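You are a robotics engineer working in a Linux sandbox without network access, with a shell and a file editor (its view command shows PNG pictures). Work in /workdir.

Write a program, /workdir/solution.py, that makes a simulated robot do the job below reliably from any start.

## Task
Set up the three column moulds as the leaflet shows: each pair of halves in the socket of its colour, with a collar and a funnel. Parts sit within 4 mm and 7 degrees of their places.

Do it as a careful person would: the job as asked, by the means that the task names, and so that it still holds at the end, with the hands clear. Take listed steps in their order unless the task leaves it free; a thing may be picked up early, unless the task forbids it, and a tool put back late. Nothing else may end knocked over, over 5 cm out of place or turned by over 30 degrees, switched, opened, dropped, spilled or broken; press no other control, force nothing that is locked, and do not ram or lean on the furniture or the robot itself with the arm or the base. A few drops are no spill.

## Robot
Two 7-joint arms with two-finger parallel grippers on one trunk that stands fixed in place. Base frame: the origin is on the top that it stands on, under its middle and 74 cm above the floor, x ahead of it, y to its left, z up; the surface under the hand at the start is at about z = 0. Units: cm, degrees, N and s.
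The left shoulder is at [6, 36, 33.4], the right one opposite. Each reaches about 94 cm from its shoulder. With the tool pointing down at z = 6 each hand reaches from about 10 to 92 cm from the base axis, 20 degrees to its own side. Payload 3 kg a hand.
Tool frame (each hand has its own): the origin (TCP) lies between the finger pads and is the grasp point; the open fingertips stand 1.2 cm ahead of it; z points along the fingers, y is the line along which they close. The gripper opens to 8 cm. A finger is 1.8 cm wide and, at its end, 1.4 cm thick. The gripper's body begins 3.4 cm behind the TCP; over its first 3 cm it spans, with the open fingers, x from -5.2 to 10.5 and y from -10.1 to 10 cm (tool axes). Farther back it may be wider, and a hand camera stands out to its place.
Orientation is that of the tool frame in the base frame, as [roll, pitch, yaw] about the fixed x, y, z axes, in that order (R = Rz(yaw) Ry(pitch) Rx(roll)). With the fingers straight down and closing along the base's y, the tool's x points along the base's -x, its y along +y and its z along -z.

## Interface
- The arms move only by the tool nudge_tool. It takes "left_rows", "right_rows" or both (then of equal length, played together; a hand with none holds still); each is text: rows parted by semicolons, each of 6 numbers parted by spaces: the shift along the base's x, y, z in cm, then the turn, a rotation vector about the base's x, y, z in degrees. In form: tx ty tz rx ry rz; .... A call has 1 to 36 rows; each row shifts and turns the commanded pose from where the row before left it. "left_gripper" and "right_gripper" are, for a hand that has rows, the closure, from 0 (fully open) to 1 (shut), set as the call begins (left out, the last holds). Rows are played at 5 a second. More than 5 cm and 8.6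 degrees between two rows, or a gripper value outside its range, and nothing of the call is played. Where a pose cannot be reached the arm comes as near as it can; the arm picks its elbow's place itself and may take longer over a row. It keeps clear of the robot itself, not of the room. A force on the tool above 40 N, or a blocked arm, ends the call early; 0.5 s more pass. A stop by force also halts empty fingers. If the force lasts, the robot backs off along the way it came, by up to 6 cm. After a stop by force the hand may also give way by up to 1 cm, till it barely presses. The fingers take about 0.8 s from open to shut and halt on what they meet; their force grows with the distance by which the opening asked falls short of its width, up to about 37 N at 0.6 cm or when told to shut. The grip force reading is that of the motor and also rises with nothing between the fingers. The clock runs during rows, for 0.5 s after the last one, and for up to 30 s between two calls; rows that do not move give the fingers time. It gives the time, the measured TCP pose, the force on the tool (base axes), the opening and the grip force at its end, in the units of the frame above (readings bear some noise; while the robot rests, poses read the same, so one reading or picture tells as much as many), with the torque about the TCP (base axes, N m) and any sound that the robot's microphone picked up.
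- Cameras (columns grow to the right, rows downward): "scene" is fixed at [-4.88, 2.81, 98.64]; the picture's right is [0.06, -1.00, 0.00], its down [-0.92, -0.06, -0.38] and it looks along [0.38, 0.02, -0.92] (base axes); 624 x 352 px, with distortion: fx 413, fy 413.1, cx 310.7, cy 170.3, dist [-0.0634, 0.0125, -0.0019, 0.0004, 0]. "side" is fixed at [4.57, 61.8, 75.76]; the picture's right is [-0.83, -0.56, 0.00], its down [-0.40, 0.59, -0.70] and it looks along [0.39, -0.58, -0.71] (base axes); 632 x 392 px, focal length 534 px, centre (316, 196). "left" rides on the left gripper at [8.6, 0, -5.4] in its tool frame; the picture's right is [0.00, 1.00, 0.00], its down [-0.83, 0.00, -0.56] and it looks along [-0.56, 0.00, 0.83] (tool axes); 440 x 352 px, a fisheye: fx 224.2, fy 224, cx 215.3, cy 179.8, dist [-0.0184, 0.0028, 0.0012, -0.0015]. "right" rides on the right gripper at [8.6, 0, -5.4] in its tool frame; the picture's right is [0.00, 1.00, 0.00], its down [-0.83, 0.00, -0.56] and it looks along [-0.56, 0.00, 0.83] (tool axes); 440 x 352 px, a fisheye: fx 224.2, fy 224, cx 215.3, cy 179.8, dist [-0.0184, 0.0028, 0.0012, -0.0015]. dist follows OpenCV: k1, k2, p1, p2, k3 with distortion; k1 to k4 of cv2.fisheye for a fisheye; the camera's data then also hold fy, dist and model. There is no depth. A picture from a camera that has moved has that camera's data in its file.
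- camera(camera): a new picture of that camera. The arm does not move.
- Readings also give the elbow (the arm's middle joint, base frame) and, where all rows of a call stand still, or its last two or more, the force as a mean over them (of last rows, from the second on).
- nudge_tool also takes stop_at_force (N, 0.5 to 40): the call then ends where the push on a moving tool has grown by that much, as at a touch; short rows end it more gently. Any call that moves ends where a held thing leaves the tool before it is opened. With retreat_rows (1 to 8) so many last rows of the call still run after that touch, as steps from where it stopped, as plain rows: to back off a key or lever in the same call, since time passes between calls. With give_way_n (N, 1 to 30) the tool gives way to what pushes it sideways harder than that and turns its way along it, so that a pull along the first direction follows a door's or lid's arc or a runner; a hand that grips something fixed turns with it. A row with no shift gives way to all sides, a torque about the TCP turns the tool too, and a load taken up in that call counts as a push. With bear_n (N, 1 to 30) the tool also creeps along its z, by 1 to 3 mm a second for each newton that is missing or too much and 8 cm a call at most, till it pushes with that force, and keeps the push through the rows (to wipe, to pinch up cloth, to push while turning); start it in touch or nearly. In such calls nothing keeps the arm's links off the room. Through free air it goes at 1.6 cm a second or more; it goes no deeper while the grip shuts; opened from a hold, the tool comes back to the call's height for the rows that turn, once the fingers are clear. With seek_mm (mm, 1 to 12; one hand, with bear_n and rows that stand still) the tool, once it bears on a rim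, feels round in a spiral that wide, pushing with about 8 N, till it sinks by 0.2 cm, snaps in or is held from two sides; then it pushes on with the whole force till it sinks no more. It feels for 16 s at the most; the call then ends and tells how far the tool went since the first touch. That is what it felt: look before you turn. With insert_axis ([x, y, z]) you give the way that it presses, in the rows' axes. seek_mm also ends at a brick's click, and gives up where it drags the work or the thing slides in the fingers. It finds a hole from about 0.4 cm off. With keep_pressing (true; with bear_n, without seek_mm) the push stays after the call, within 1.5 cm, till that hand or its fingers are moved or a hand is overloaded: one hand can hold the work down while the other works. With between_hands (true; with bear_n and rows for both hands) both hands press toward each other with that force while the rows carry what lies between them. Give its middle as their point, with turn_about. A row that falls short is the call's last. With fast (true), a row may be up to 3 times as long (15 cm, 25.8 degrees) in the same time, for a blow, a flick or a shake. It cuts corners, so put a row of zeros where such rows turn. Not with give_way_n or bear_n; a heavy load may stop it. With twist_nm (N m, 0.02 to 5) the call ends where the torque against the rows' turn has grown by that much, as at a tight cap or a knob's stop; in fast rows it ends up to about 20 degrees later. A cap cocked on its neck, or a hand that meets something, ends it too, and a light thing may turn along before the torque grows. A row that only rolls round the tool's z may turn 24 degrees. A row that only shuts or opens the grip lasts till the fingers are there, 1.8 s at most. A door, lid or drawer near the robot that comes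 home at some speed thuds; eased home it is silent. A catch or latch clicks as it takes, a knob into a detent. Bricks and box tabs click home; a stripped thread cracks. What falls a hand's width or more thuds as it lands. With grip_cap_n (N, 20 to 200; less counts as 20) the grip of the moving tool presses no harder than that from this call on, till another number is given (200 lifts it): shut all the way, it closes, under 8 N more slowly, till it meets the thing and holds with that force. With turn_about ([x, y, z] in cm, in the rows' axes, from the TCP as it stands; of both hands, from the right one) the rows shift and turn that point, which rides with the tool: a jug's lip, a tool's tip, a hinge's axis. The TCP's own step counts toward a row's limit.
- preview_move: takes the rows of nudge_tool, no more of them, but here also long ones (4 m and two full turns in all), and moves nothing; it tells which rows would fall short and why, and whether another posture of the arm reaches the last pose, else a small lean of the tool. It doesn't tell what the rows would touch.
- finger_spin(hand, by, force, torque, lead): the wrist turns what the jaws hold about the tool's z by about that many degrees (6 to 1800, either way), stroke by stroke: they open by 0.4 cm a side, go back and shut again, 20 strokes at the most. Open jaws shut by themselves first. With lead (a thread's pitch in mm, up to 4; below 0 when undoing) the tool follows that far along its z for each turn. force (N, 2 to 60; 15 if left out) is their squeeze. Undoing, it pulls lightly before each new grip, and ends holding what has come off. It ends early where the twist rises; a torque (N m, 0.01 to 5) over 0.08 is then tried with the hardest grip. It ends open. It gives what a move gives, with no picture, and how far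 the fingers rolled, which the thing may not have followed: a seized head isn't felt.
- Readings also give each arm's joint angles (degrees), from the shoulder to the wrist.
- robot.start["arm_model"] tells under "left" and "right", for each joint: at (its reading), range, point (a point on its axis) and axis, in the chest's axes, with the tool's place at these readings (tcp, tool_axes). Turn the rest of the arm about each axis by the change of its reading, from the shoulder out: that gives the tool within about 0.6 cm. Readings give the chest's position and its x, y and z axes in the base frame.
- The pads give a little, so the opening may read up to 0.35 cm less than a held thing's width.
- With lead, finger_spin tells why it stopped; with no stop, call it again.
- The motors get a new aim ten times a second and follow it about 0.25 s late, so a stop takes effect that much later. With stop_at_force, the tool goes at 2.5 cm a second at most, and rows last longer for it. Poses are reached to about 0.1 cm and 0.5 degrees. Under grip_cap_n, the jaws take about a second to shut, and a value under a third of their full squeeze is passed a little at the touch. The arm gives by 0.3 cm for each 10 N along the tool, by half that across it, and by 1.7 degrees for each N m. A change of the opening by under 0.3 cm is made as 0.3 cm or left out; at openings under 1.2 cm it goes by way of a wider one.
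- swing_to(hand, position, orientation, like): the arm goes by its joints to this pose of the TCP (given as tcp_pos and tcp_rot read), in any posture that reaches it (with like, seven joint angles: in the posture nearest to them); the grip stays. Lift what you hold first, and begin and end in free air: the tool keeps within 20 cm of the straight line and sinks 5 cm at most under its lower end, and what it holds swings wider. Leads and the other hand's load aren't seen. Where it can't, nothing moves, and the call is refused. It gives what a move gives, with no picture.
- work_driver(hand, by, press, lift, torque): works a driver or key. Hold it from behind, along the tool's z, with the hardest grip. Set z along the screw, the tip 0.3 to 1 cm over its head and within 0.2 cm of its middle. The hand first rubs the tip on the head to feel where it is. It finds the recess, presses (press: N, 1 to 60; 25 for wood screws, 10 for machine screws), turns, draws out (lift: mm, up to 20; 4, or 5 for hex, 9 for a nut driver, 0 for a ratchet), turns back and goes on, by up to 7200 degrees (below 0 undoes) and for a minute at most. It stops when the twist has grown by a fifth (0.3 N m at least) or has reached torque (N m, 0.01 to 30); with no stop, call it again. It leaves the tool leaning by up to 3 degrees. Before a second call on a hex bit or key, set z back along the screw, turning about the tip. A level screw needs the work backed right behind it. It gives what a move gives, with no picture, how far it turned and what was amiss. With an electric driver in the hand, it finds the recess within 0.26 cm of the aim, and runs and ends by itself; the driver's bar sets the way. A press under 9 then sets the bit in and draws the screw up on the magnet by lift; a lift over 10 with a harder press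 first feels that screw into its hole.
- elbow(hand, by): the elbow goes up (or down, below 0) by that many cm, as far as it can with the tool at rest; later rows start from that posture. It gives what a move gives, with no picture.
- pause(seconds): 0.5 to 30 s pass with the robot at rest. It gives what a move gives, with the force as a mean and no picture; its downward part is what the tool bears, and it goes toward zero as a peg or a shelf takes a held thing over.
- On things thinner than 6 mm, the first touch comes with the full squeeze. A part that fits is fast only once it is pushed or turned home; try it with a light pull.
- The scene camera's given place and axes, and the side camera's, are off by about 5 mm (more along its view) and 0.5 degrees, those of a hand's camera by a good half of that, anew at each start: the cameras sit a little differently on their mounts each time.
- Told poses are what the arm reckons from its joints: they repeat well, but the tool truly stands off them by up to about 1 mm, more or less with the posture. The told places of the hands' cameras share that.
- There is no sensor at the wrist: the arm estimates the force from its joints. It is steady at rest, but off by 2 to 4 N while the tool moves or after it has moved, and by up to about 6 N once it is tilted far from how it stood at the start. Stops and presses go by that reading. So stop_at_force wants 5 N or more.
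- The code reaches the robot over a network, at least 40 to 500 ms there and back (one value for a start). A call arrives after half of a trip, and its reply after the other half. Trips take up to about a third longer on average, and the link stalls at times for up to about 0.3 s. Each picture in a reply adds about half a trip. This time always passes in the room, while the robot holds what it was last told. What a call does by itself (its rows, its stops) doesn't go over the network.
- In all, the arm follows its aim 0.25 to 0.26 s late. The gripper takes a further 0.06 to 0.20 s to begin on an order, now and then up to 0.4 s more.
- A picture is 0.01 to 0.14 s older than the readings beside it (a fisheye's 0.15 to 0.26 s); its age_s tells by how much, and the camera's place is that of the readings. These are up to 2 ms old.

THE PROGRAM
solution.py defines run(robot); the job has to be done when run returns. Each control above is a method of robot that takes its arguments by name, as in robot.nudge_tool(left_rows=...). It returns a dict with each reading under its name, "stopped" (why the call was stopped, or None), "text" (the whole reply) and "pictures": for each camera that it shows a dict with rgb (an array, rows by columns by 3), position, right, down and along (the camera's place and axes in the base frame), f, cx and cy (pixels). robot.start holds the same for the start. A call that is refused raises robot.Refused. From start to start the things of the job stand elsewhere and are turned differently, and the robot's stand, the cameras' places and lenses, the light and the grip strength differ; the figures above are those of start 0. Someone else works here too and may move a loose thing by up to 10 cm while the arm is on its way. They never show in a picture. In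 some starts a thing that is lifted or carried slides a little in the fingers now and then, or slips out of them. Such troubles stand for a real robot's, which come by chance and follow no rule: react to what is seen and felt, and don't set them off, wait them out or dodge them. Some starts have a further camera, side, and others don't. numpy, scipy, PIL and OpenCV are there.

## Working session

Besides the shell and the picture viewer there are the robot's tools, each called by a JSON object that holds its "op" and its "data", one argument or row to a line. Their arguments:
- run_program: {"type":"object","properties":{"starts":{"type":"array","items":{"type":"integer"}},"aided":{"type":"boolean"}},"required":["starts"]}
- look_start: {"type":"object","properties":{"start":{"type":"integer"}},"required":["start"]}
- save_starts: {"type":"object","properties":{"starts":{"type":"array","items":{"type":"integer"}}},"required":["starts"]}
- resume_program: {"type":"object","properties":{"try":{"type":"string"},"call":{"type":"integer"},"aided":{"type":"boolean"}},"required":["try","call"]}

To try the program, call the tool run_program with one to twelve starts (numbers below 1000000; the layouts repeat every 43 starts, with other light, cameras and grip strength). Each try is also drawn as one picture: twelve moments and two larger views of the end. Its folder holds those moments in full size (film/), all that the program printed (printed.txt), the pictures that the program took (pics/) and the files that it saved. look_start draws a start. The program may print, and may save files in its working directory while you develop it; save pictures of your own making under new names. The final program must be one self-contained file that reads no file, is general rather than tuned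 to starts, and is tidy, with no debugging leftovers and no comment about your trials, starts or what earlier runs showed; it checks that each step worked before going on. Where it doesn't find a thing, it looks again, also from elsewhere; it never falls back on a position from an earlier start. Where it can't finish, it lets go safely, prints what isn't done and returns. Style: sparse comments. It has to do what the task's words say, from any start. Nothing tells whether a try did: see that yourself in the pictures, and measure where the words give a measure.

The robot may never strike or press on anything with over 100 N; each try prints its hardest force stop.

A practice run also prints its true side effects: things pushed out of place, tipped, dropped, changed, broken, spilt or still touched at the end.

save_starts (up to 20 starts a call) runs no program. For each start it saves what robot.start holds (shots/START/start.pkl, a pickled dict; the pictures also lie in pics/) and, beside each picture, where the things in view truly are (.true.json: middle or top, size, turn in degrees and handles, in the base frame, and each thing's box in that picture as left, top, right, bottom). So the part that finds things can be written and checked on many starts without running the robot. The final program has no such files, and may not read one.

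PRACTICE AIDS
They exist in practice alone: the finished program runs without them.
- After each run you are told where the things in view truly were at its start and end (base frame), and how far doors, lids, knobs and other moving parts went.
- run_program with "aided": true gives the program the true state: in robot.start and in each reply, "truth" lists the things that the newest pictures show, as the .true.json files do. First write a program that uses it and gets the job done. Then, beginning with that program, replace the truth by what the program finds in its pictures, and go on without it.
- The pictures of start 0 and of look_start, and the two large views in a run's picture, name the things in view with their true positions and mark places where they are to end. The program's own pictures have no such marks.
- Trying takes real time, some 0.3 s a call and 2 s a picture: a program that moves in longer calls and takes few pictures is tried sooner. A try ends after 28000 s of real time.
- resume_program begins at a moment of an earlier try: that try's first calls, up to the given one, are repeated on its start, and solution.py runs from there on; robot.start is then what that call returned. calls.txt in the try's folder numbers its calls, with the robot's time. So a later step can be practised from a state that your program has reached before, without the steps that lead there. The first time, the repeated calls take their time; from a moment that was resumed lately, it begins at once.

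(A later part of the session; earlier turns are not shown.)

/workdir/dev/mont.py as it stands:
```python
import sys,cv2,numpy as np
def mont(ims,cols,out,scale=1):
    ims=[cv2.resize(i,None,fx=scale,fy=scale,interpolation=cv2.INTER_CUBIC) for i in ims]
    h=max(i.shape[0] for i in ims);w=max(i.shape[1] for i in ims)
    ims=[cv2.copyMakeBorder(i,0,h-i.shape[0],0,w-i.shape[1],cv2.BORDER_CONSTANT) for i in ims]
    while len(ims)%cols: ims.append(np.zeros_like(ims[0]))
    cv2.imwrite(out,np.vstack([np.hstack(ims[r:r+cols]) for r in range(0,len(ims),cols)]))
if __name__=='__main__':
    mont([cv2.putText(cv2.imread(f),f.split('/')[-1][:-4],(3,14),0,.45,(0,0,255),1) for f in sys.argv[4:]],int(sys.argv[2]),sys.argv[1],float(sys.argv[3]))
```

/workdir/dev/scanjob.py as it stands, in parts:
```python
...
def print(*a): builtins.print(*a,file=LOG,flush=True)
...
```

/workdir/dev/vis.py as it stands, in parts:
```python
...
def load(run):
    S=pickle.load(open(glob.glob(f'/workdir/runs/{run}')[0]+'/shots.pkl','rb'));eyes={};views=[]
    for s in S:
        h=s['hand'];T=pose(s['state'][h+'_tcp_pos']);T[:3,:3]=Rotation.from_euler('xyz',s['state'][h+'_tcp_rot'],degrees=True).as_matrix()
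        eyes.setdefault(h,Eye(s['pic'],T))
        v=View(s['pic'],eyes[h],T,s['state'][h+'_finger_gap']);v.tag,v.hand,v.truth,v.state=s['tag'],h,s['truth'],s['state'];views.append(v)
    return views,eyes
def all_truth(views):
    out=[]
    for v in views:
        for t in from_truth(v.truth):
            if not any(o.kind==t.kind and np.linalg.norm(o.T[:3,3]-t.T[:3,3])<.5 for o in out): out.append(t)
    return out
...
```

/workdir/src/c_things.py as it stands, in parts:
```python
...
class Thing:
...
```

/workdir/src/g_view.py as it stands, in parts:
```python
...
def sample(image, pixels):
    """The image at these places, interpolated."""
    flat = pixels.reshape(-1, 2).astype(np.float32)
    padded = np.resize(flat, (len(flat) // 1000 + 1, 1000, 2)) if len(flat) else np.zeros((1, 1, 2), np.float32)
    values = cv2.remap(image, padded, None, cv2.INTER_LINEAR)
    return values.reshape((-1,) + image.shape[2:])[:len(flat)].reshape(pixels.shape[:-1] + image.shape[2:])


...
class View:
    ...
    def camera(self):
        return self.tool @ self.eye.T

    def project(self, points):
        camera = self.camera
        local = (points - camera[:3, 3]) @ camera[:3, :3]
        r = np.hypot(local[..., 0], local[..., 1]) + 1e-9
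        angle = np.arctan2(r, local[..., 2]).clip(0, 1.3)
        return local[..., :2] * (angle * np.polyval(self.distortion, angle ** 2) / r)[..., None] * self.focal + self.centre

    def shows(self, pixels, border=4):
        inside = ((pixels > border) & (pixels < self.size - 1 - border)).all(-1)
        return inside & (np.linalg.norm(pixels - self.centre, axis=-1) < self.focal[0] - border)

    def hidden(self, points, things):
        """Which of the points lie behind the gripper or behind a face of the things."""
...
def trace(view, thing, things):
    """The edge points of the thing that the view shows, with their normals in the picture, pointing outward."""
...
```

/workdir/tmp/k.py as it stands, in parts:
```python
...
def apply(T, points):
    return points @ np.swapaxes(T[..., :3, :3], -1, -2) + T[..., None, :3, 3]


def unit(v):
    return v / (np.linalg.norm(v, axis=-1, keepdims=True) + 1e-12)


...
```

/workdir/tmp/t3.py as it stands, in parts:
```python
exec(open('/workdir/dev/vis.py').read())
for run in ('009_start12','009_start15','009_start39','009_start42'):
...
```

{"op": "run_program", "data": {
  "starts": [45,47,53,57,61,66,68,76,78,84],
  "aided": true
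}}

```text
start 45: the program ran to its end; ended at 662 s after 444 calls; force stops 0; side effects: none; picture: runs/010_start45/film.png
truly, at the start (base frame, cm): column stand middle [33.2, -1.5, 1.7], turned -124.0 degrees; green column half middle [26.9, 26.1, 6.3], turned -90.0 degrees; green column half middle [32.5, 18.9, 6.3], turned -90.0 degrees; column collar middle [22.8, -24.2, 2.2], turned -152.0 degrees; pouring funnel middle [26.9, -32.3, 2.6], turned 90.0 degrees; yellow column half middle [26.9, 18.9, 6.3], turned 90.0 degrees; yellow column half middle [38.1, 26.1, 6.3], turned -90.0 degrees; column collar middle [32.7, -23.6, 2.4], turned -58.0 degrees; pouring funnel middle [33.5, -32.3, 2.6], turned 90.0 degrees; purple column half middle [32.5, 26.1, 6.3], turned 90.0 degrees; purple column half middle [38.1, 18.9, 6.3], turned 90.0 degrees; column collar middle [42.2, -22.3, 2.4], turned 132.0 degrees; pouring funnel middle [40.1, -32.3, 2.6], turned 90.0 degrees; shell holder middle [32.5, 22.5, 1.4], turned -90.0 degrees; column mould leaflet middle [58.3, -4.1, 13.3], turned -86.0 degrees; ball of twine middle [68.0, 44.0, 3.5], turned 120.0 degrees
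truly, at the end (base frame, cm): column stand middle [33.2, -1.5, 1.7], turned -124.0 degrees; green column half middle [38.7, 5.0, 6.7], turned -124.0 degrees; green column half middle [37.2, 6.0, 6.7], turned 56.0 degrees; column collar middle [22.8, -24.2, 2.2], turned -152.0 degrees; pouring funnel middle [38.1, 5.5, 13.2], turned 86.0 degrees; yellow column half middle [32.4, -1.0, 6.7], turned 56.0 degrees; yellow column half middle [34.0, -2.0, 6.7], turned -124.0 degrees; column collar middle [33.2, -1.5, 11.2], turned -124.0 degrees; pouring funnel middle [33.2, -1.5, 13.2], turned 86.0 degrees; purple column half middle [27.7, -8.0, 6.7], turned 56.0 degrees; purple column half middle [29.2, -9.0, 6.7], turned -124.0 degrees; column collar middle [38.0, 5.6, 11.2], turned 56.0 degrees; pouring funnel middle [40.1, -32.3, 2.6], turned 90.0 degrees

start 47: the program ran to its end; ended at 241 s after 153 calls; force stops 0; side effects: none; picture: runs/010_start47/film.png
truly, at the start (base frame, cm): column stand middle [27.8, 3.9, 1.7], turned 146.0 degrees; green column half middle [26.9, 36.1, 6.3], turned -90.0 degrees; green column half middle [32.5, 28.9, 6.3], turned -90.0 degrees; column collar middle [26.9, -14.9, 2.4], turned -90.0 degrees; pouring funnel middle [26.4, -30.3, 1.8], turned -12.0 degrees; yellow column half middle [26.9, 28.9, 6.3], turned 90.0 degrees; yellow column half middle [38.1, 36.1, 6.3], turned -90.0 degrees; column collar middle [33.5, -14.9, 2.4], turned -90.0 degrees; pouring funnel middle [33.5, -22.3, 2.6], turned 90.0 degrees; purple column half middle [32.5, 36.1, 6.3], turned 90.0 degrees; purple column half middle [38.1, 28.9, 6.3], turned 90.0 degrees; column collar middle [42.0, -19.2, 2.4],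 turned 74.0 degrees; pouring funnel middle [43.5, -27.9, 2.3], turned 84.0 degrees; column mould leaflet middle [57.9, 11.6, 13.3], turned -97.0 degrees; funnel holder middle [33.5, -18.5, 0.8], turned -90.0 degrees; ball of twine middle [68.0, 54.0, 3.5], turned 120.0 degrees
truly, at the end (base frame, cm): column stand middle [27.8, 3.9, 1.7], turned 146.0 degrees; green column half middle [34.3, -1.6, 6.7], turned 146.0 degrees; green column half middle [35.3, -0.1, 6.7], turned -34.0 degrees; column collar middle [26.9, -14.9, 2.4], turned -90.0 degrees; pouring funnel middle [26.4, -30.3, 1.8], turned -12.0 degrees; yellow column half middle [27.3, 3.2, 6.7], turned 146.0 degrees; yellow column half middle [38.1, 36.1, 6.3], turned -90.0 degrees; column collar middle [33.5, -14.9, 2.4], turned -90.0 degrees; pouring funnel middle [33.5, -22.3, 2.6], turned 90.0 degrees; purple column half middle [32.5, 36.1, 6.3], turned 90.0 degrees; purple column half middle [38.1, 28.9, 6.3], turned 90.0 degrees; column collar middle [42.0, -19.2, 2.4], turned 74.0 degrees; pouring funnel middle [43.5, -27.9, 2.3], turned 84.0 degrees; shell holder middle [32.5, 32.5, 1.4], turned -90.0 degrees; pink face cloth middle [36.0, 59.4, 1.8], its own corners [[33.5, 61.0, 0.3], [23.4, 58.6, 0.5], [27.4, 56.9, 2.3], [43.0, 51.6, 0.3]], 36% lying open; column mould leaflet middle [57.9, 11.6, 13.3], turned -97.0 degrees

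start 53: the program ran to its end; ended at 39 s after 22 calls; force stops 0; side effects: none; picture: runs/010_start53/film.png
truly, at the start (base frame, cm): column stand middle [23.2, -0.9, 1.7], turned 44.0 degrees; green column half middle [16.9, 31.1, 6.3], turned -90.0 degrees; green column half middle [22.5, 23.9, 6.3], turned -90.0 degrees; column collar middle [16.9, -19.9, 2.4], turned -90.0 degrees; pouring funnel middle [16.9, -27.3, 2.6], turned 90.0 degrees; yellow column half middle [16.9, 23.9, 6.3], turned 90.0 degrees; yellow column half middle [28.1, 31.1, 6.3], turned -90.0 degrees; column collar middle [23.5, -19.9, 2.4], turned -90.0 degrees; pouring funnel middle [23.5, -27.3, 2.6], turned 90.0 degrees; purple column half middle [22.5, 31.1, 6.3], turned 90.0 degrees; purple column half middle [28.1, 23.9, 6.3], turned 90.0 degrees; column collar middle [30.1, -19.9, 2.4], turned -90.0 degrees; pouring funnel middle [30.1, -27.3, 2.6], turned 90.0 degrees; masking tape middle [56.5, -44.0, 1.3], turned 90.0 degrees; ball of twine middle [58.0, 49.0, 3.5], turned 120.0 degrees; pen pot middle [57.5, 60.0, 4.9], turned 90.0 degrees
truly, at the end (base frame, cm): column stand middle [23.2, -0.9, 1.7], turned 44.0 degrees; green column half middle [16.9, 31.1, 6.3], turned -90.0 degrees; green column half middle [22.5, 23.9, 6.3], turned -90.0 degrees; column collar middle [16.9, -19.9, 2.4], turned -90.0 degrees; pouring funnel middle [16.9, -27.3, 2.6], turned 90.0 degrees; yellow column half middle [16.9, 23.9, 6.3], turned 90.0 degrees; yellow column half middle [28.1, 31.1, 6.3], turned -90.0 degrees; column collar middle [23.5, -19.9, 2.4], turned -90.0 degrees; pouring funnel middle [23.5, -27.3, 2.6], turned 90.0 degrees;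 purple column half middle [22.5, 31.1, 6.3], turned 90.0 degrees; purple column half middle [28.1, 23.9, 6.3], turned 90.0 degrees; column collar middle [30.1, -19.9, 2.4], turned -90.0 degrees; pouring funnel middle [30.1, -27.3, 2.6], turned 90.0 degrees; funnel holder middle [23.5, -23.5, 0.8], turned -90.0 degrees; masking tape middle [56.5, -44.0, 1.3], turned 90.0 degrees

start 57: the program ran to its end; ended at 563 s after 378 calls; force stops 0; side effects: none; picture: runs/010_start57/film.png
truly, at the start (base frame, cm): column stand middle [22.7, 3.7, 1.7], turned 148.0 degrees; green column half middle [21.9, 36.1, 6.3], turned -90.0 degrees; green column half middle [27.5, 28.9, 6.3], turned -90.0 degrees; column collar middle [21.8, -16.6, 2.4], turned -79.0 degrees; pouring funnel middle [23.2, -23.9, 2.6], turned 101.0 degrees; yellow column half middle [21.9, 28.9, 6.3], turned 90.0 degrees; yellow column half middle [36.1, 40.5, 5.5], turned -54.0 degrees; column collar middle [28.3, -15.4, 2.4], turned -79.0 degrees; pouring funnel middle [29.7, -22.7, 2.6], turned 101.0 degrees; purple column half middle [27.5, 36.1, 6.3], turned 90.0 degrees; purple column half middle [33.1, 28.9, 6.3], turned 90.0 degrees; column collar middle [34.8, -14.2, 2.4], turned -79.0 degrees; pouring funnel middle [36.2, -21.5, 2.6], turned 101.0 degrees; column mould leaflet middle [52.8, 1.2, 13.3], turned -90.0 degrees; shell holder middle [27.5, 32.5, 1.4], turned -90.0 degrees; ball of twine middle [63.0, 54.0, 3.5], turned 120.0 degrees
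truly, at the end (base frame, cm): column stand middle [22.7, 3.7, 1.7], turned 148.0 degrees; green column half middle [29.4, -1.6, 6.7], turned 148.0 degrees; green column half middle [30.4, 0.0, 6.7], turned -32.0 degrees; column collar middle [22.7, 3.7, 11.2], turned -32.0 degrees; pouring funnel middle [30.0, -0.8, 13.2], turned 79.0 degrees; yellow column half middle [23.2, 4.5, 6.7], turned -32.0 degrees; yellow column half middle [22.3, 2.9, 6.7], turned 148.0 degrees; column collar middle [15.5, 8.2, 11.2], turned -32.0 degrees; pouring funnel middle [22.7, 3.6, 13.2], turned 88.0 degrees; purple column half middle [16.0, 9.0, 6.7], turned -32.0 degrees; purple column half middle [15.0, 7.4, 6.7], turned 148.0 degrees; column collar middle [29.9, -0.8, 11.2], turned -32.0 degrees; pouring funnel middle [15.5, 8.3, 13.2], turned 89.0 degrees

start 61: the program ran to its end; ended at 183 s after 102 calls; force stops 0; side effects: none; picture: runs/010_start61/film.png
truly, at the start (base frame, cm): column stand middle [22.7, 14.8, 1.7], turned 14.0 degrees; green column half middle [21.9, 41.1, 6.3], turned -90.0 degrees; green column half middle [27.5, 33.9, 6.3], turned -90.0 degrees; column collar middle [19.9, -7.9, 2.4], turned 34.0 degrees; pouring funnel middle [22.3, -16.7, 2.6], turned 90.0 degrees; yellow column half middle [21.9, 33.9, 6.3], turned 90.0 degrees; yellow column half middle [33.1, 41.1, 6.3], turned -90.0 degrees; column collar middle [28.8, -9.3, 2.4], turned -90.0 degrees; pouring funnel middle [28.9, -16.7, 2.6], turned 90.0 degrees; purple column half middle [27.5, 41.1, 6.3], turned 90.0 degrees; purple column half middle [33.1, 33.9, 6.3], turned 90.0 degrees; column collar middle [35.4, -9.2, 2.4], turned -90.0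 degrees; pouring funnel middle [35.5, -16.6, 2.6], turned 90.0 degrees; column mould leaflet middle [53.1, 9.0, 13.3], turned -96.0 degrees; ball of twine middle [63.0, 59.0, 3.5], turned 120.0 degrees; pink face cloth middle [31.0, 64.4, 1.8], its own corners [[28.5, 66.0, 0.3], [18.4, 63.6, 0.5], [22.4, 61.9, 2.3], [38.0, 56.6, 0.3]], 36% lying open
truly, at the end (base frame, cm): column stand middle [22.7, 14.8, 1.7], turned 14.0 degrees; green column half middle [21.9, 41.1, 6.3], turned -90.0 degrees; green column half middle [14.7, 11.8, 6.7], turned -166.0 degrees; column collar middle [19.9, -7.9, 2.4], turned 34.0 degrees; pouring funnel middle [22.3, -16.7, 2.6], turned 90.0 degrees; yellow column half middle [21.9, 33.9, 6.3], turned 90.0 degrees; yellow column half middle [33.1, 41.1, 6.3], turned -90.0 degrees; column collar middle [28.8, -9.3, 2.4], turned -90.0 degrees; pouring funnel middle [28.9, -16.7, 2.6], turned 90.0 degrees; purple column half middle [27.5, 41.1, 6.3], turned 90.0 degrees; purple column half middle [33.1, 33.9, 6.3], turned 90.0 degrees; column collar middle [35.4, -9.2, 2.4], turned -90.0 degrees; pouring funnel middle [35.5, -16.6, 2.6], turned 90.0 degrees; shell holder middle [27.5, 37.5, 1.4], turned -90.0 degrees

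start 66: the program ran to its end; ended at 560 s after 352 calls; force stops 0; side effects: none; picture: runs/010_start66/film.png
truly, at the start (base frame, cm): column stand middle [23.7, -3.4, 1.7], turned -121.0 degrees; green column half middle [21.9, 26.1, 6.3], turned -90.0 degrees; green column half middle [27.5, 18.9, 6.3], turned -90.0 degrees; column collar middle [21.9, -24.9, 2.4], turned -90.0 degrees; pouring funnel middle [21.9, -32.3, 2.6], turned 90.0 degrees; yellow column half middle [24.8, 31.1, 5.5], turned 176.0 degrees; yellow column half middle [33.1, 26.1, 6.3], turned -90.0 degrees; column collar middle [28.5, -24.9, 2.4], turned -90.0 degrees; pouring funnel middle [28.5, -32.3, 2.6], turned 90.0 degrees; purple column half middle [27.5, 26.1, 6.3], turned 90.0 degrees; purple column half middle [33.1, 18.9, 6.3], turned 90.0 degrees; column collar middle [35.8, -26.2, 2.4], turned -33.0 degrees; pouring funnel middle [37.9, -37.9, 2.3], turned 160.0 degrees; masking tape middle [61.5, -49.0, 1.3], turned 90.0 degrees; column mould leaflet middle [53.3, -5.1, 13.3], turned -93.0 degrees; ball of twine middle [63.0, 44.0, 3.5], turned 120.0 degrees
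truly, at the end (base frame, cm): column stand middle [23.7, -3.4, 1.7], turned -121.0 degrees; green column half middle [28.9, 3.4, 6.7], turned -121.0 degrees; green column half middle [27.3, 4.4, 6.7], turned 59.0 degrees; column collar middle [21.9, -24.9, 2.4], turned -90.0 degrees; pouring funnel middle [21.9, -32.3, 2.6], turned 90.0 degrees; yellow column half middle [23.3, 14.8, 3.9], turned 39.0 degrees; yellow column half middle [24.5, -3.9, 6.7], turned -121.0 degrees; column collar middle [28.5, -24.9, 2.4], turned -90.0 degrees; pouring funnel middle [28.5, -32.3, 2.6], turned 90.0 degrees; purple column half middle [18.6, -10.3, 6.7], turned 59.0 degrees; purple column half middle [40.0, -6.4, 2.2], turned -169.0 degrees; column collar middle [28.1, 3.9, 11.2], turned -121.0 degrees; pouring funnel middle [28.1, 3.9, 13.2], turned 149.0 degrees

start 68: the program ran to its end; ended at 492 s after 347 calls; force stops 0; side effects: none; picture: runs/010_start68/film.png
truly, at the start (base frame, cm): column stand middle [23.3, -0.3, 1.7], turned 143.0 degrees; green column half middle [22.0, 24.9, 6.3], turned -84.0 degrees; green column half middle [28.3, 18.4, 6.3], turned -84.0 degrees; column collar middle [21.9, -24.9, 2.4], turned -90.0 degrees; pouring funnel middle [21.9, -32.3, 2.6], turned 90.0 degrees; yellow column half middle [22.7, 17.8, 6.3], turned 96.0 degrees; yellow column half middle [33.1, 26.1, 6.3], turned -84.0 degrees; column collar middle [28.5, -24.9, 2.4], turned -90.0 degrees; pouring funnel middle [28.0, -37.2, 2.3], turned 82.0 degrees; purple column half middle [27.5, 25.5, 6.3], turned 96.0 degrees; purple column half middle [33.9, 19.0, 6.3], turned 96.0 degrees; column collar middle [36.3, -23.4, 2.4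], turned -105.0 degrees; pouring funnel middle [35.1, -32.3, 2.6], turned 90.0 degrees; column mould leaflet middle [52.4, -10.6, 13.3], turned -96.0 degrees; shell holder middle [27.9, 22.0, 1.4], turned -84.0 degrees; ball of twine middle [63.0, 44.0, 3.5], turned 120.0 degrees
truly, at the end (base frame, cm): column stand middle [23.3, -0.3, 1.7], turned 143.0 degrees; green column half middle [30.7, -4.7, 6.7], turned -37.0 degrees; green column half middle [29.5, -6.1, 6.7], turned 143.0 degrees; column collar middle [16.5, 4.8, 11.2], turned 143.0 degrees; pouring funnel middle [23.3, -0.3, 13.2], turned 83.0 degrees; yellow column half middle [22.8, -1.0, 6.7], turned 143.0 degrees; yellow column half middle [23.9, 0.5, 6.7], turned -37.0 degrees; column collar middle [30.1, -5.4, 11.2], turned -37.0 degrees; pouring funnel middle [28.0, -37.2, 2.3], turned 82.0 degrees; purple column half middle [16.0, 4.1, 6.7], turned 143.0 degrees; purple column half middle [17.1, 5.6, 6.7], turned -37.0 degrees; column collar middle [23.4, -0.3, 11.2], turned 143.0 degrees; pouring funnel middle [30.1, -5.4, 13.2], turned 83.0 degrees

start 76: the program ran to its end; ended at 497 s after 372 calls; force stops 0; side effects: none; picture: runs/010_start76/film.png
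truly, at the start (base frame, cm): column stand middle [31.0, 6.2, 1.7], turned -153.0 degrees; green column half middle [26.9, 31.1, 6.3], turned -90.0 degrees; green column half middle [32.5, 23.9, 6.3], turned -90.0 degrees; column collar middle [26.4, -19.5, 2.4], turned -89.0 degrees; pouring funnel middle [26.4, -32.4, 2.3], turned 144.0 degrees; yellow column half middle [42.1, 21.9, 5.5], turned 90.0 degrees; yellow column half middle [38.1, 31.1, 6.3], turned -90.0 degrees; column collar middle [33.0, -19.3, 2.4], turned -89.0 degrees; pouring funnel middle [33.2, -26.7, 2.6], turned 91.0 degrees; purple column half middle [32.5, 31.1, 6.3], turned 90.0 degrees; purple column half middle [38.1, 23.9, 6.3], turned 90.0 degrees; column collar middle [39.6, -19.2, 2.4], turned -89.0 degrees; pouring funnel middle [39.8, -26.6, 2.6], turned 91.0 degrees; column mould leaflet middle [57.6, 0.2, 13.3], turned -88.0 degrees; ball of twine middle [68.0, 49.0, 3.5], turned 120.0 degrees; shell holder middle [32.5, 27.5, 1.4], turned -90.0 degrees
truly, at the end (base frame, cm): column stand middle [31.0, 6.2, 1.7], turned -153.0 degrees; green column half middle [39.0, 9.2, 6.7], turned -153.0 degrees; green column half middle [38.2, 10.9, 6.7], turned 27.0 degrees; column collar middle [31.1, 6.2, 11.2], turned -153.0 degrees; pouring funnel middle [38.5, 10.0, 13.2], turned 147.0 degrees; yellow column half middle [30.6, 7.0, 6.7], turned 27.0 degrees; yellow column half middle [31.4, 5.4, 6.7], turned -153.0 degrees; column collar middle [23.4, 2.3, 11.2], turned -153.0 degrees; pouring funnel middle [31.0, 6.1, 13.2], turned 87.0 degrees; purple column half middle [23.0, 3.2, 6.7], turned 27.0 degrees; purple column half middle [23.8, 1.5, 6.7], turned -153.0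 degrees; column collar middle [38.6, 10.1, 11.2], turned -153.0 degrees; pouring funnel middle [23.5, 2.4, 13.2], turned 88.0 degrees

start 78: the program ran to its end; ended at 35 s after 22 calls; force stops 0; side effects: none; picture: runs/010_start78/film.png
truly, at the start (base frame, cm): column stand middle [25.6, 1.9, 1.7], turned 112.0 degrees; green column half middle [16.9, 31.1, 6.3], turned -90.0 degrees; green column half middle [22.5, 23.9, 6.3], turned -90.0 degrees; column collar middle [16.9, -19.9, 2.4], turned -90.0 degrees; pouring funnel middle [16.9, -27.3, 2.6], turned 90.0 degrees; yellow column half middle [16.9, 23.9, 6.3], turned 90.0 degrees; yellow column half middle [28.1, 31.1, 6.3], turned -90.0 degrees; column collar middle [23.5, -19.9, 2.4], turned -90.0 degrees; pouring funnel middle [23.5, -27.3, 2.6], turned 90.0 degrees; purple column half middle [22.5, 31.1, 6.3], turned 90.0 degrees; purple column half middle [28.1, 23.9, 6.3], turned 90.0 degrees; column collar middle [33.6, -16.8, 1.9], turned -162.0 degrees; pouring funnel middle [30.1, -27.3, 2.6], turned 90.0 degrees; masking tape middle [56.5, -44.0, 1.3], turned 90.0 degrees; ball of twine middle [58.0, 49.0, 3.5], turned 120.0 degrees; pen pot middle [57.5, 60.0, 4.9], turned 90.0 degrees
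truly, at the end (base frame, cm): column stand middle [25.6, 1.9, 1.7], turned 112.0 degrees; green column half middle [16.9, 31.1, 6.3], turned -90.0 degrees; green column half middle [22.5, 23.9, 6.3], turned -90.0 degrees; column collar middle [16.9, -19.9, 2.4], turned -90.0 degrees; pouring funnel middle [16.9, -27.3, 2.6], turned 90.0 degrees; yellow column half middle [16.9, 23.9, 6.3], turned 90.0 degrees; yellow column half middle [28.1, 31.1, 6.3], turned -90.0 degrees; column collar middle [23.5, -19.9, 2.4], turned -90.0 degrees; pouring funnel middle [23.5, -27.3, 2.6], turned 90.0 degrees; purple column half middle [22.5, 31.1, 6.3], turned 90.0 degrees; purple column half middle [28.1, 23.9, 6.3], turned 90.0 degrees; column collar middle [33.6, -16.8, 1.9], turned -162.0 degrees; pouring funnel middle [30.1, -27.3, 2.6], turned 90.0 degrees; funnel holder middle [23.5, -23.5, 0.8], turned -90.0 degrees; column mould leaflet middle [47.5, 2.0, 13.3], turned -90.0 degrees; masking tape middle [56.5, -44.0, 1.3], turned 90.0 degrees

start 84: the program ran to its end; ended at 55 s after 33 calls; force stops 0; side effects: none; picture: runs/010_start84/film.png
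truly, at the start (base frame, cm): column stand middle [26.4, 15.8, 1.7], turned -20.0 degrees; green column half middle [26.9, 41.1, 6.3], turned -90.0 degrees; green column half middle [32.5, 33.9, 6.3], turned -90.0 degrees; column collar middle [26.8, -7.9, 2.4], turned -90.0 degrees; pouring funnel middle [26.8, -15.3, 2.6], turned 90.0 degrees; yellow column half middle [26.9, 33.9, 6.3], turned 90.0 degrees; yellow column half middle [38.1, 41.1, 6.3], turned -90.0 degrees; column collar middle [33.4, -8.0, 2.4], turned -90.0 degrees; pouring funnel middle [33.4, -15.4, 2.6], turned 90.0 degrees; purple column half middle [32.5, 41.1, 6.3], turned 90.0 degrees; purple column half middle [38.1, 33.9, 6.3], turned 90.0 degrees; column collar middle [40.0, -8.0, 2.4], turned -90.0 degrees; pouring funnel middle [40.0, -15.4, 2.6], turned 90.0 degrees; column mould leaflet middle [56.6, 6.8, 13.3], turned -88.0 degrees; shell holder middle [32.5, 37.5, 1.4], turned -90.0 degrees; funnel holder middle [33.4, -11.6, 0.8], turned -90.0 degrees
truly, at the end (base frame, cm): column stand middle [26.4, 15.8, 1.7], turned -20.0 degrees; green column half middle [26.9, 41.1, 6.3], turned -90.0 degrees; green column half middle [32.5, 33.9, 6.3], turned -90.0 degrees; column collar middle [26.8, -7.9, 2.4], turned -90.0 degrees; pouring funnel middle [26.8, -15.3, 2.6], turned 90.0 degrees; yellow column half middle [26.9, 33.9, 6.3], turned 90.0 degrees; yellow column half middle [38.1, 41.1, 6.3], turned -90.0 degrees; column collar middle [33.4, -8.0, 2.4], turned -90.0 degrees; pouring funnel middle [33.4, -15.4, 2.6], turned 90.0 degrees; purple column half middle [32.5, 41.1, 6.3], turned 90.0 degrees; purple column half middle [38.1, 33.9, 6.3], turned 90.0 degrees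; column collar middle [40.0, -8.0, 2.4], turned -90.0 degrees; pouring funnel middle [40.0, -15.4, 2.6], turned 90.0 degrees; shell holder middle [32.5, 37.5, 1.4], turned -90.0 degrees; column mould leaflet middle [56.6, 6.8, 13.3], turned -88.0 degrees; funnel holder middle [33.4, -11.6, 0.8], turned -90.0 degrees
```

```bash
cd /workdir; grep -E "SETBACK|MOVED|no plan|Error" runs/010_*/log.txt | cut -c1-260
```

```text
runs/010_start45/log.txt:SETBACK the right hand did not get there: stopped in row 3 (right hand): the held thing left the tool; the commanded pose is now the measured one
runs/010_start45/log.txt:SETBACK the right hand did not get there: stopped in row 4 (right hand): the held thing left the tool; the commanded pose is now the measured one
runs/010_start45/log.txt:no plan collar purple
runs/010_start47/log.txt:SETBACK the right hand did not get there: stopped in row 4 (right hand): the held thing left the tool; the commanded pose is now the measured one
runs/010_start61/log.txt:no plan half green
runs/010_start61/log.txt:SETBACK the right hand did not get there: stopped in row 4 (right hand): the held thing left the tool; the commanded pose is now the measured one
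runs/010_start66/log.txt:SETBACK the right arm was stopped: stopped (right hand): the held thing left the tool; the commanded pose is now the measured one
runs/010_start66/log.txt:no plan half yellow
runs/010_start66/log.txt:SETBACK the left arm cannot swing: it found no way there; nothing moved
runs/010_start66/log.txt:no plan half purple
runs/010_start68/log.txt:no plan funnel purple
```

```bash
cd /workdir; for s in 53 78 84 47 61; do echo == $s; tail -n 7 runs/010_start$s/log.txt | cut -c1-200 | grep -v '^ *[~^]' | tail -n 4; done; for s in 45 66; do echo == $s; grep -B5 -A1 SETBACK runs/010_start$s/log.txt | cut -c1-150; done; grep -B3 -A1 SETBACK runs/010_start{47,61}/log.txt -h| cut -c1-150
```

```text
== 53
  File "solution.py", line 609, in one
    def one(s,kind): return next(t for t in s.things if t.kind==kind)
StopIteration

== 78
  File "solution.py", line 609, in one
    def one(s,kind): return next(t for t in s.things if t.kind==kind)
StopIteration

== 84
  File "solution.py", line 579, in swing
    raise Setback(f"no clear way for the {hand} arm")
<run_path>.Setback: no clear way for the left arm

== 47
  File "solution.py", line 566, in move
    raise Setback(f"the {hand} hand did not get there: {stopped or 'it fell short'}")
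<run_path>.Setback: the right hand did not get there: it fell short

== 61
  File "solution.py", line 579, in swing
    raise Setback(f"no clear way for the {hand} arm")
<run_path>.Setback: no clear way for the right arm

== 45
half yellow right [38.1 26.1  6.3] width 4.0 at [0.   0.2  5.05] lean 0.0 cost 5.0 plan time 0.1
  hover: t204.9 [38.28, 26.08, 25.45] F[1.1, -1.0, -1.3] gap 4.97 0.0 err [-0.02 -0.02 -0.  ] [-0.2  0.  -0.2] 
  near: t206.7 [38.28, 26.13, 15.37] F[0.1, -0.5, -0.3] gap 4.97 0.1 err [-0.02  0.03  0.02] [0.3 0.  0.3] 
  down: t209.2 [38.25, 26.11, 11.25] F[1.7, -2.9, -0.6] gap 4.97 0.0 err [-0.05  0.01 -0.1 ] [ 0.2  0.1 -0.1] 
  shut: t210.6 [38.25, 26.12, 11.27] F[1.7, -2.9, -0.4] gap 3.98 20.3 err [-0.05  0.02 -0.08] [ 0.2 -0.  -0.1] 
SETBACK the right hand did not get there: stopped in row 3 (right hand): the held thing left the tool; the commanded pose is now the measured one
  state: t212.0 [38.28, 26.11, 13.73] F[1.0, -0.4, -1.4] gap 2.17 0.1 stopped in row 3 (right hand): the held thing left the tool; the commanded pose 
--
  hover: t344.2 [32.27, 26.13, 23.6] F[2.4, -0.6, 0.0] gap 5.38 0.0 err [-0.03  0.03  0.  ] [-0.1 -0.1 -0. ] 
  near: t346.0 [32.32, 26.04, 13.5] F[2.8, -0.4, 0.2] gap 5.38 0.0 err [ 0.02 -0.06  0.  ] [-0.1 -0.1 -0. ] 
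  down: t348.5 [32.33, 26.1, 9.44] F[2.6, 0.2, 0.6] gap 5.38 0.1 err [ 0.03  0.   -0.06] [ 0.1 -0.2  0. ] 
  shut: t350.1 [32.3, 26.15, 9.54] F[2.3, -0.4, 2.3] gap 4.38 19.9 err [0.   0.05 0.04] [ 0.2 -0.2  0. ] 
  lift: t351.3 [32.28, 26.08, 11.96] F[0.5, -1.7, -2.2] gap 4.38 20.1 
SETBACK the right hand did not get there: stopped in row 4 (right hand): the held thing left the tool; the commanded pose is now the measured one
  state: t352.6 [32.29, 26.06, 20.49] F[1.9, -1.6, -2.4] gap 0.0 15.5 stopped in row 4 (right hand): the held thing left the tool; the commanded pose 
== 66
  near: t224.9 [24.74, 30.57, 14.51] F[1.4, 0.6, 2.2] gap 5.04 0.0 err [-0.02  0.02 -0.04] [-0.1   0.01 -0.  ] 
  down: t227.2 [24.82, 30.57, 11.73] F[0.4, -0.1, 3.4] gap 5.04 0.1 err [0.06 0.02 1.18] [-0.1   0.01 -0.  ] 
  shut: t228.7 [24.83, 30.57, 11.74] F[0.5, -0.2, 3.4] gap 3.88 44.1 err [0.07 0.02 1.19] [-0.1   0.01 -0.1 ] 
  lift: t229.9 [24.81, 30.53, 14.18] F[2.0, 0.5, -0.1] gap 3.88 44.0 
  top: t231.6 [24.78, 30.49, 25.48] F[0.9, -1.2, 0.3] gap 3.88 44.0 err [ 0.02 -0.06  0.03] [-0.1   0.01 -0.  ] 
SETBACK the right arm was stopped: stopped (right hand): the held thing left the tool; the commanded pose is now the measured one
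  state: t235.3 [25.27, 11.1, 27.7] F[1.3, -0.7, 2.2] gap 0.0 30.5 stopped (right hand): the held thing left the tool; the commanded pose is now the m
--
  near: t354.6 [32.95, 18.86, 15.4] F[1.9, 0.0, 1.4] gap 5.0 0.0 err [ 0.05 -0.04  0.05] [ 0.1  0.2 -0. ] 
  down: t357.1 [32.92, 18.95, 11.39] F[-0.3, 2.5, 1.5] gap 5.0 0.1 err [0.02 0.05 0.04] [ 0.   0.1 -0. ] 
  shut: t358.5 [32.89, 18.96, 11.38] F[-0.1, 2.4, 2.4] gap 3.94 43.2 err [-0.01  0.06  0.03] [-0.2 -0.1  0.1] 
  lift: t359.8 [32.89, 18.95, 13.84] F[0.7, 1.2, 0.2] gap 3.94 43.6 
  top: t361.6 [32.83, 18.92, 25.51] F[1.2, 0.4, 0.2] gap 3.94 43.8 err [-0.07  0.02  0.06] [-0.  0. -0.] 
SETBACK the left arm cannot swing: it found no way there; nothing moved
  state: t363.9 [44.9, 4.09, 38.98] F[-1.3, 0.1, -0.5] gap 3.94 44.2 
  down: t233.0 [38.31, 36.11, 11.41] F[-0.6, -0.3, 2.0] gap 5.01 0.1 err [0.01 0.01 0.06] [-0.3  0.2  0.4] 
  shut: t234.5 [38.31, 36.11, 11.42] F[-0.5, -0.2, 2.2] gap 3.95 36.0 err [0.01 0.01 0.07] [-0.3  0.2  0.4] 
  lift: t235.8 [38.26, 36.09, 13.87] F[-1.9, -1.4, -0.1] gap 3.95 35.8 
SETBACK the right hand did not get there: stopped in row 4 (right hand): the held thing left the tool; the commanded pose is now the measured one
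  state: t237.3 [38.32, 36.08, 22.26] F[-0.6, -1.4, 0.7] gap 0.0 28.1 stopped in row 4 (right hand): the held thing left the tool; the commanded pose 
--
  down: t174.2 [21.78, 33.86, 11.51] F[1.0, 1.0, -0.1] gap 5.04 0.1 err [ 0.08 -0.04  0.02] [ 0.3  -0.2   0.05] 
  shut: t175.8 [21.7, 33.87, 11.49] F[0.7, 0.6, -0.2] gap 3.94 36.8 err [ 0.   -0.03  0.  ] [ 0.2  -0.1   0.07] 
  lift: t177.3 [21.67, 33.8, 13.98] F[0.2, 0.4, -0.1] gap 3.94 37.1 
SETBACK the right hand did not get there: stopped in row 4 (right hand): the held thing left the tool; the commanded pose is now the measured one
  state: t178.8 [21.72, 33.9, 23.1] F[0.9, 0.3, -0.2] gap 0.0 28.4 stopped in row 4 (right hand): the held thing left the tool; the commanded pose is 
```

```bash
cd /workdir; python - <<'E'
import re,glob,numpy as np
for f in sorted(glob.glob('runs/010_*/log.txt')):
    L=open(f).read().split('\n');head=''
    for i,l in enumerate(L):
        if re.match('(half|collar|funnel) ',l): head=l[:60]
        m=re.match(r'   held \[(.*)\] yaw (\S+) tilt (\d+) expected \[(.*)\]',l)
        if m:
            d=np.array(m[1].split(),float)-np.array(m[4].split(),float)
            if np.abs(d).max()>.22 or int(m[3])>1: print(f[9:16],head,L[i-1].split(':')[0],d.round(2),'tilt',m[3])
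        m=re.match(r'  (in|down): .* err \[(.*?)\] \[.*\] ?(.*)',l)
        if m and abs(float(m[2].split()[2]))>.3: print(f[9:16],head,l[:110])
E
tail -n 22 runs/010_start47/log.txt | grep -v '^ *[~^]' | cut -c1-140 | head -12
```

```text
start66 half yellow right [24.8 31.1  5.5] width 4.0 at [0.   0.55 5   down: t227.2 [24.82, 30.57, 11.73] F[0.4, -0.1, 3.4] gap 5.04 0.1 err [0.06 0.02 1.18] [-0.1   0.01 -0.  ] 
start66 half purple right [27.5 26.1  6.3] width 4.0 at [0.   0.2  5   over [ 0.03 -0.03 -0.61] tilt 1
start66 half purple right [27.5 26.1  6.3] width 4.0 at [0.   0.2  5   above [ 0.04 -0.08 -0.6 ] tilt 1
    try: carry(body,world,plan,colour); break
  File "solution.py", line 650, in carry
    body.move(hand,top); say(body,hand,'top',top)
  File "solution.py", line 566, in move
    raise Setback(f"the {hand} hand did not get there: {stopped or 'it fell short'}")
<run_path>.Setback: the right hand did not get there: stopped in row 4 (right hand): the held thing left the tool; the commanded pose is now

During handling of the above exception, another exception occurred:

Traceback (most recent call last):
  File "solution.py", line 741, in run
    survey(body,world,close=False,tag='re')
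```

```bash
cd /workdir; python - <<'E'
import pickle,cv2,sys
sys.path.insert(0,'dev')
from mont import mont
S=pickle.load(open('runs/010_start66/shots.pkl','rb'))
idx=[i for i,s in enumerate(S) if s['tag']=='trouble'];print(idx)
i,j=idx
mont([cv2.putText(S[k]['pic']['rgb'][:,:,::-1].copy(),f"{k} {S[k]['tag']}",(3,14),0,.45,(0,0,255),1) for k in (i-1,i,i+10,i+11,j+2,j+3)],3,'tmp/a.png',1.3)
E
```

```text
[39, 54]
```

View /workdir/tmp/a.png

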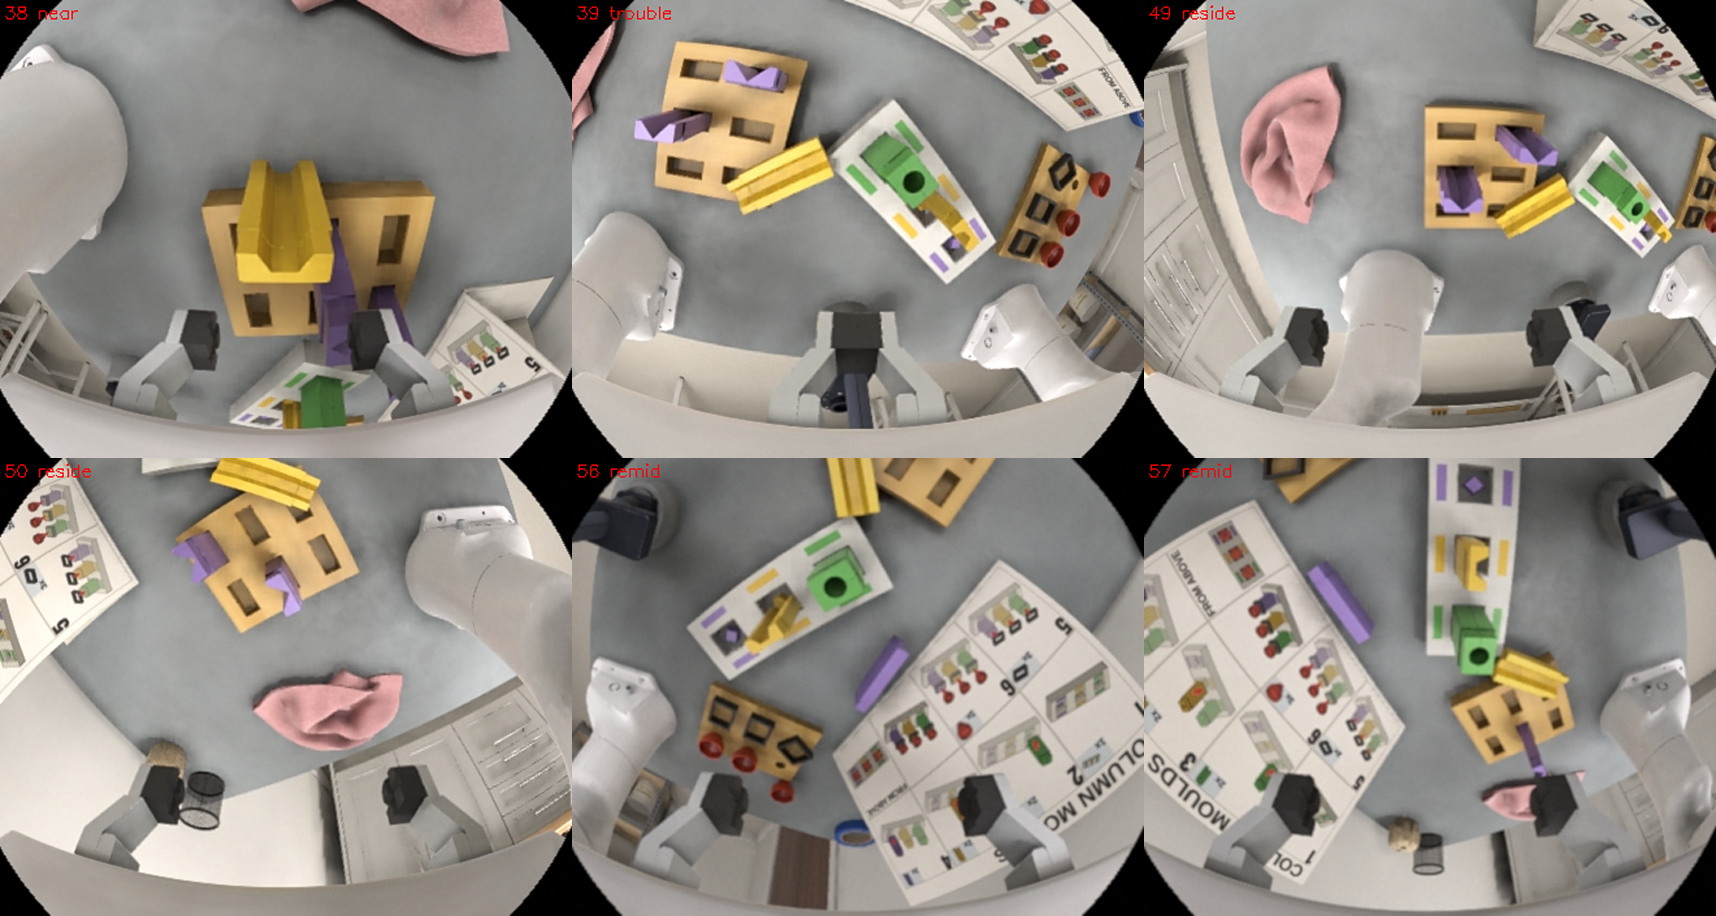

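```bash
cd /workdir; grep -A0 "t227.2" runs/010_start66/log.txt | cut -c100-300; cat > tmp/t4.py <<'E'
exec(open('/workdir/dev/vis.py').read())
import matplotlib; matplotlib.use('Agg'); import matplotlib.pyplot as plt
rng=np.random.default_rng(0)
def surf(m,n=300):
    Q=m.quads;A=np.linalg.norm(np.cross(Q[:,2]-Q[:,0],Q[:,3]-Q[:,1]),axis=1);i=rng.choice(len(Q),n,p=A/A.sum());u,v=rng.random((2,n,1));q=Q[i]
    return (q[:,0]*(1-u)+q[:,1]*u)*(1-v)+(q[:,3]*(1-u)+q[:,2]*u)*v,m.normals[i]
data={}
for run in sorted(glob.glob('runs/009_*')+glob.glob('runs/010_*')):
    views,eyes=load(run[5:]);views=[v for v in views[:16] if v.tag in('mid','side','stand')];things=all_truth(views)
    st=[t for t in things if t.kind=='stand'][0]
    for h in eyes:
        vs=[v for v in views if v.hand==h and v.tag!='side']
        if len(vs)<3: continue
        fit(Thing('stand',None,st.T),vs,[t for t in things if t is not st],(1,1,.01,.01,.01,3),(8,6,4,3,2,1.5,1.5),eye=eyes[h])
        for v in views:
            if v.hand!=h: continue
            rgb=cv2.GaussianBlur(v.rgb,(0,0),.8)
            px=rgb[20:240,60:380].reshape(-1,3);L=np.log(px+.02);ch=L-L.mean(1,keepdims=True)
            # grey reference: the gripper body
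            body=np.median(rgb[335:350,150:290].reshape(-1,3),0);med=np.median(px,0)
            data.setdefault('refs',[]).append(np.r_[int(run[-2:]),h=='left',body,med])
            for t in things+['table']:
                if t=='table':
                    P=np.c_[rng.uniform(14,46,300),rng.uniform(-45,45,300),np.zeros(300)];name='table';ok=np.ones(300,bool)
                else:
                    if t.tilt>2: continue
                    P,N=surf(MESHES[t.kind,t.colour]);P=apply(t.T,P);N=N@t.T[:3,:3].T;ok=(unit(v.camera[:3,3]-P)*N).sum(1)>.3;name=t.colour or t.kind
                    for o in things:
                        if o is t: ok&=np.min([np.linalg.norm(v.project(P)[:,None]-(lambda tr:tr.pixels[tr.outline])(trace(v,o,[]))[None].reshape(1,-1,2),axis=2).min(1,initial=99)],0)>1.5
                u=v.project(P);ok&=v.shows(u)&(np.linalg.norm(P-v.camera[:3,3],axis=1)<48)
                if ok.sum()<5: continue
                ok[ok]=~v.hidden(P[ok],things)
                c=sample(rgb,u[ok]);data.setdefault(name,[]).append(np.c_[c,np.tile(body,(len(c),1)),np.tile(med,(len(c),1))])
refs=np.array(data.pop('refs'))
for s in np.unique(refs[:,0]):
    for h in(0,1):
        r=refs[(refs[:,0]==s)&(refs[:,1]==h)]
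        if len(r): print(int(s),h,'body',r[:,2:5].mean(0),r[:,3].std().round(2),'med',r[:,5:].mean(0),r[:,6].std().round(2))
data={k:np.vstack(v) for k,v in data.items()};pickle.dump(data,open('tmp/cols.pkl','wb'))
fig,ax=plt.subplots(1,2,figsize=(18,9))
col=dict(green='g',yellow='gold',purple='m',funnel='r',collar='k',rack='saddlebrown',tray='peru',table='c',stand='b',leaflet='pink')
for k in('leaflet','stand','table','rack','tray','green','yellow','purple','funnel','collar'):
    d=data[k][rng.integers(len(data[k]),size=2500)];c=d[:,:3]/d[:,3:6]*d[:,4:5];s=c.sum(1)+.05
    ax[0].plot((c[:,0]-c[:,1])/s,(c[:,0]+c[:,1]-2*c[:,2])/2/s,'.',ms=1.5,color=col[k]);ax[1].plot(c.max(1)/d[:,7],1-c.min(1)/c.max(1),'.',ms=1.5,color=col[k])
ax[0].grid();ax[1].grid();plt.tight_layout();plt.savefig('tmp/a.png',dpi=90)
E
python tmp/t4.py
```

```text
01 -0.  ] Traceback (most recent call last):
  File "/workdir/tmp/t4.py", line 2, in <module>
    import matplotlib; matplotlib.use('Agg'); import matplotlib.pyplot as plt
    ^^^^^^^^^^^^^^^^^
ModuleNotFoundError: No module named 'matplotlib'
```

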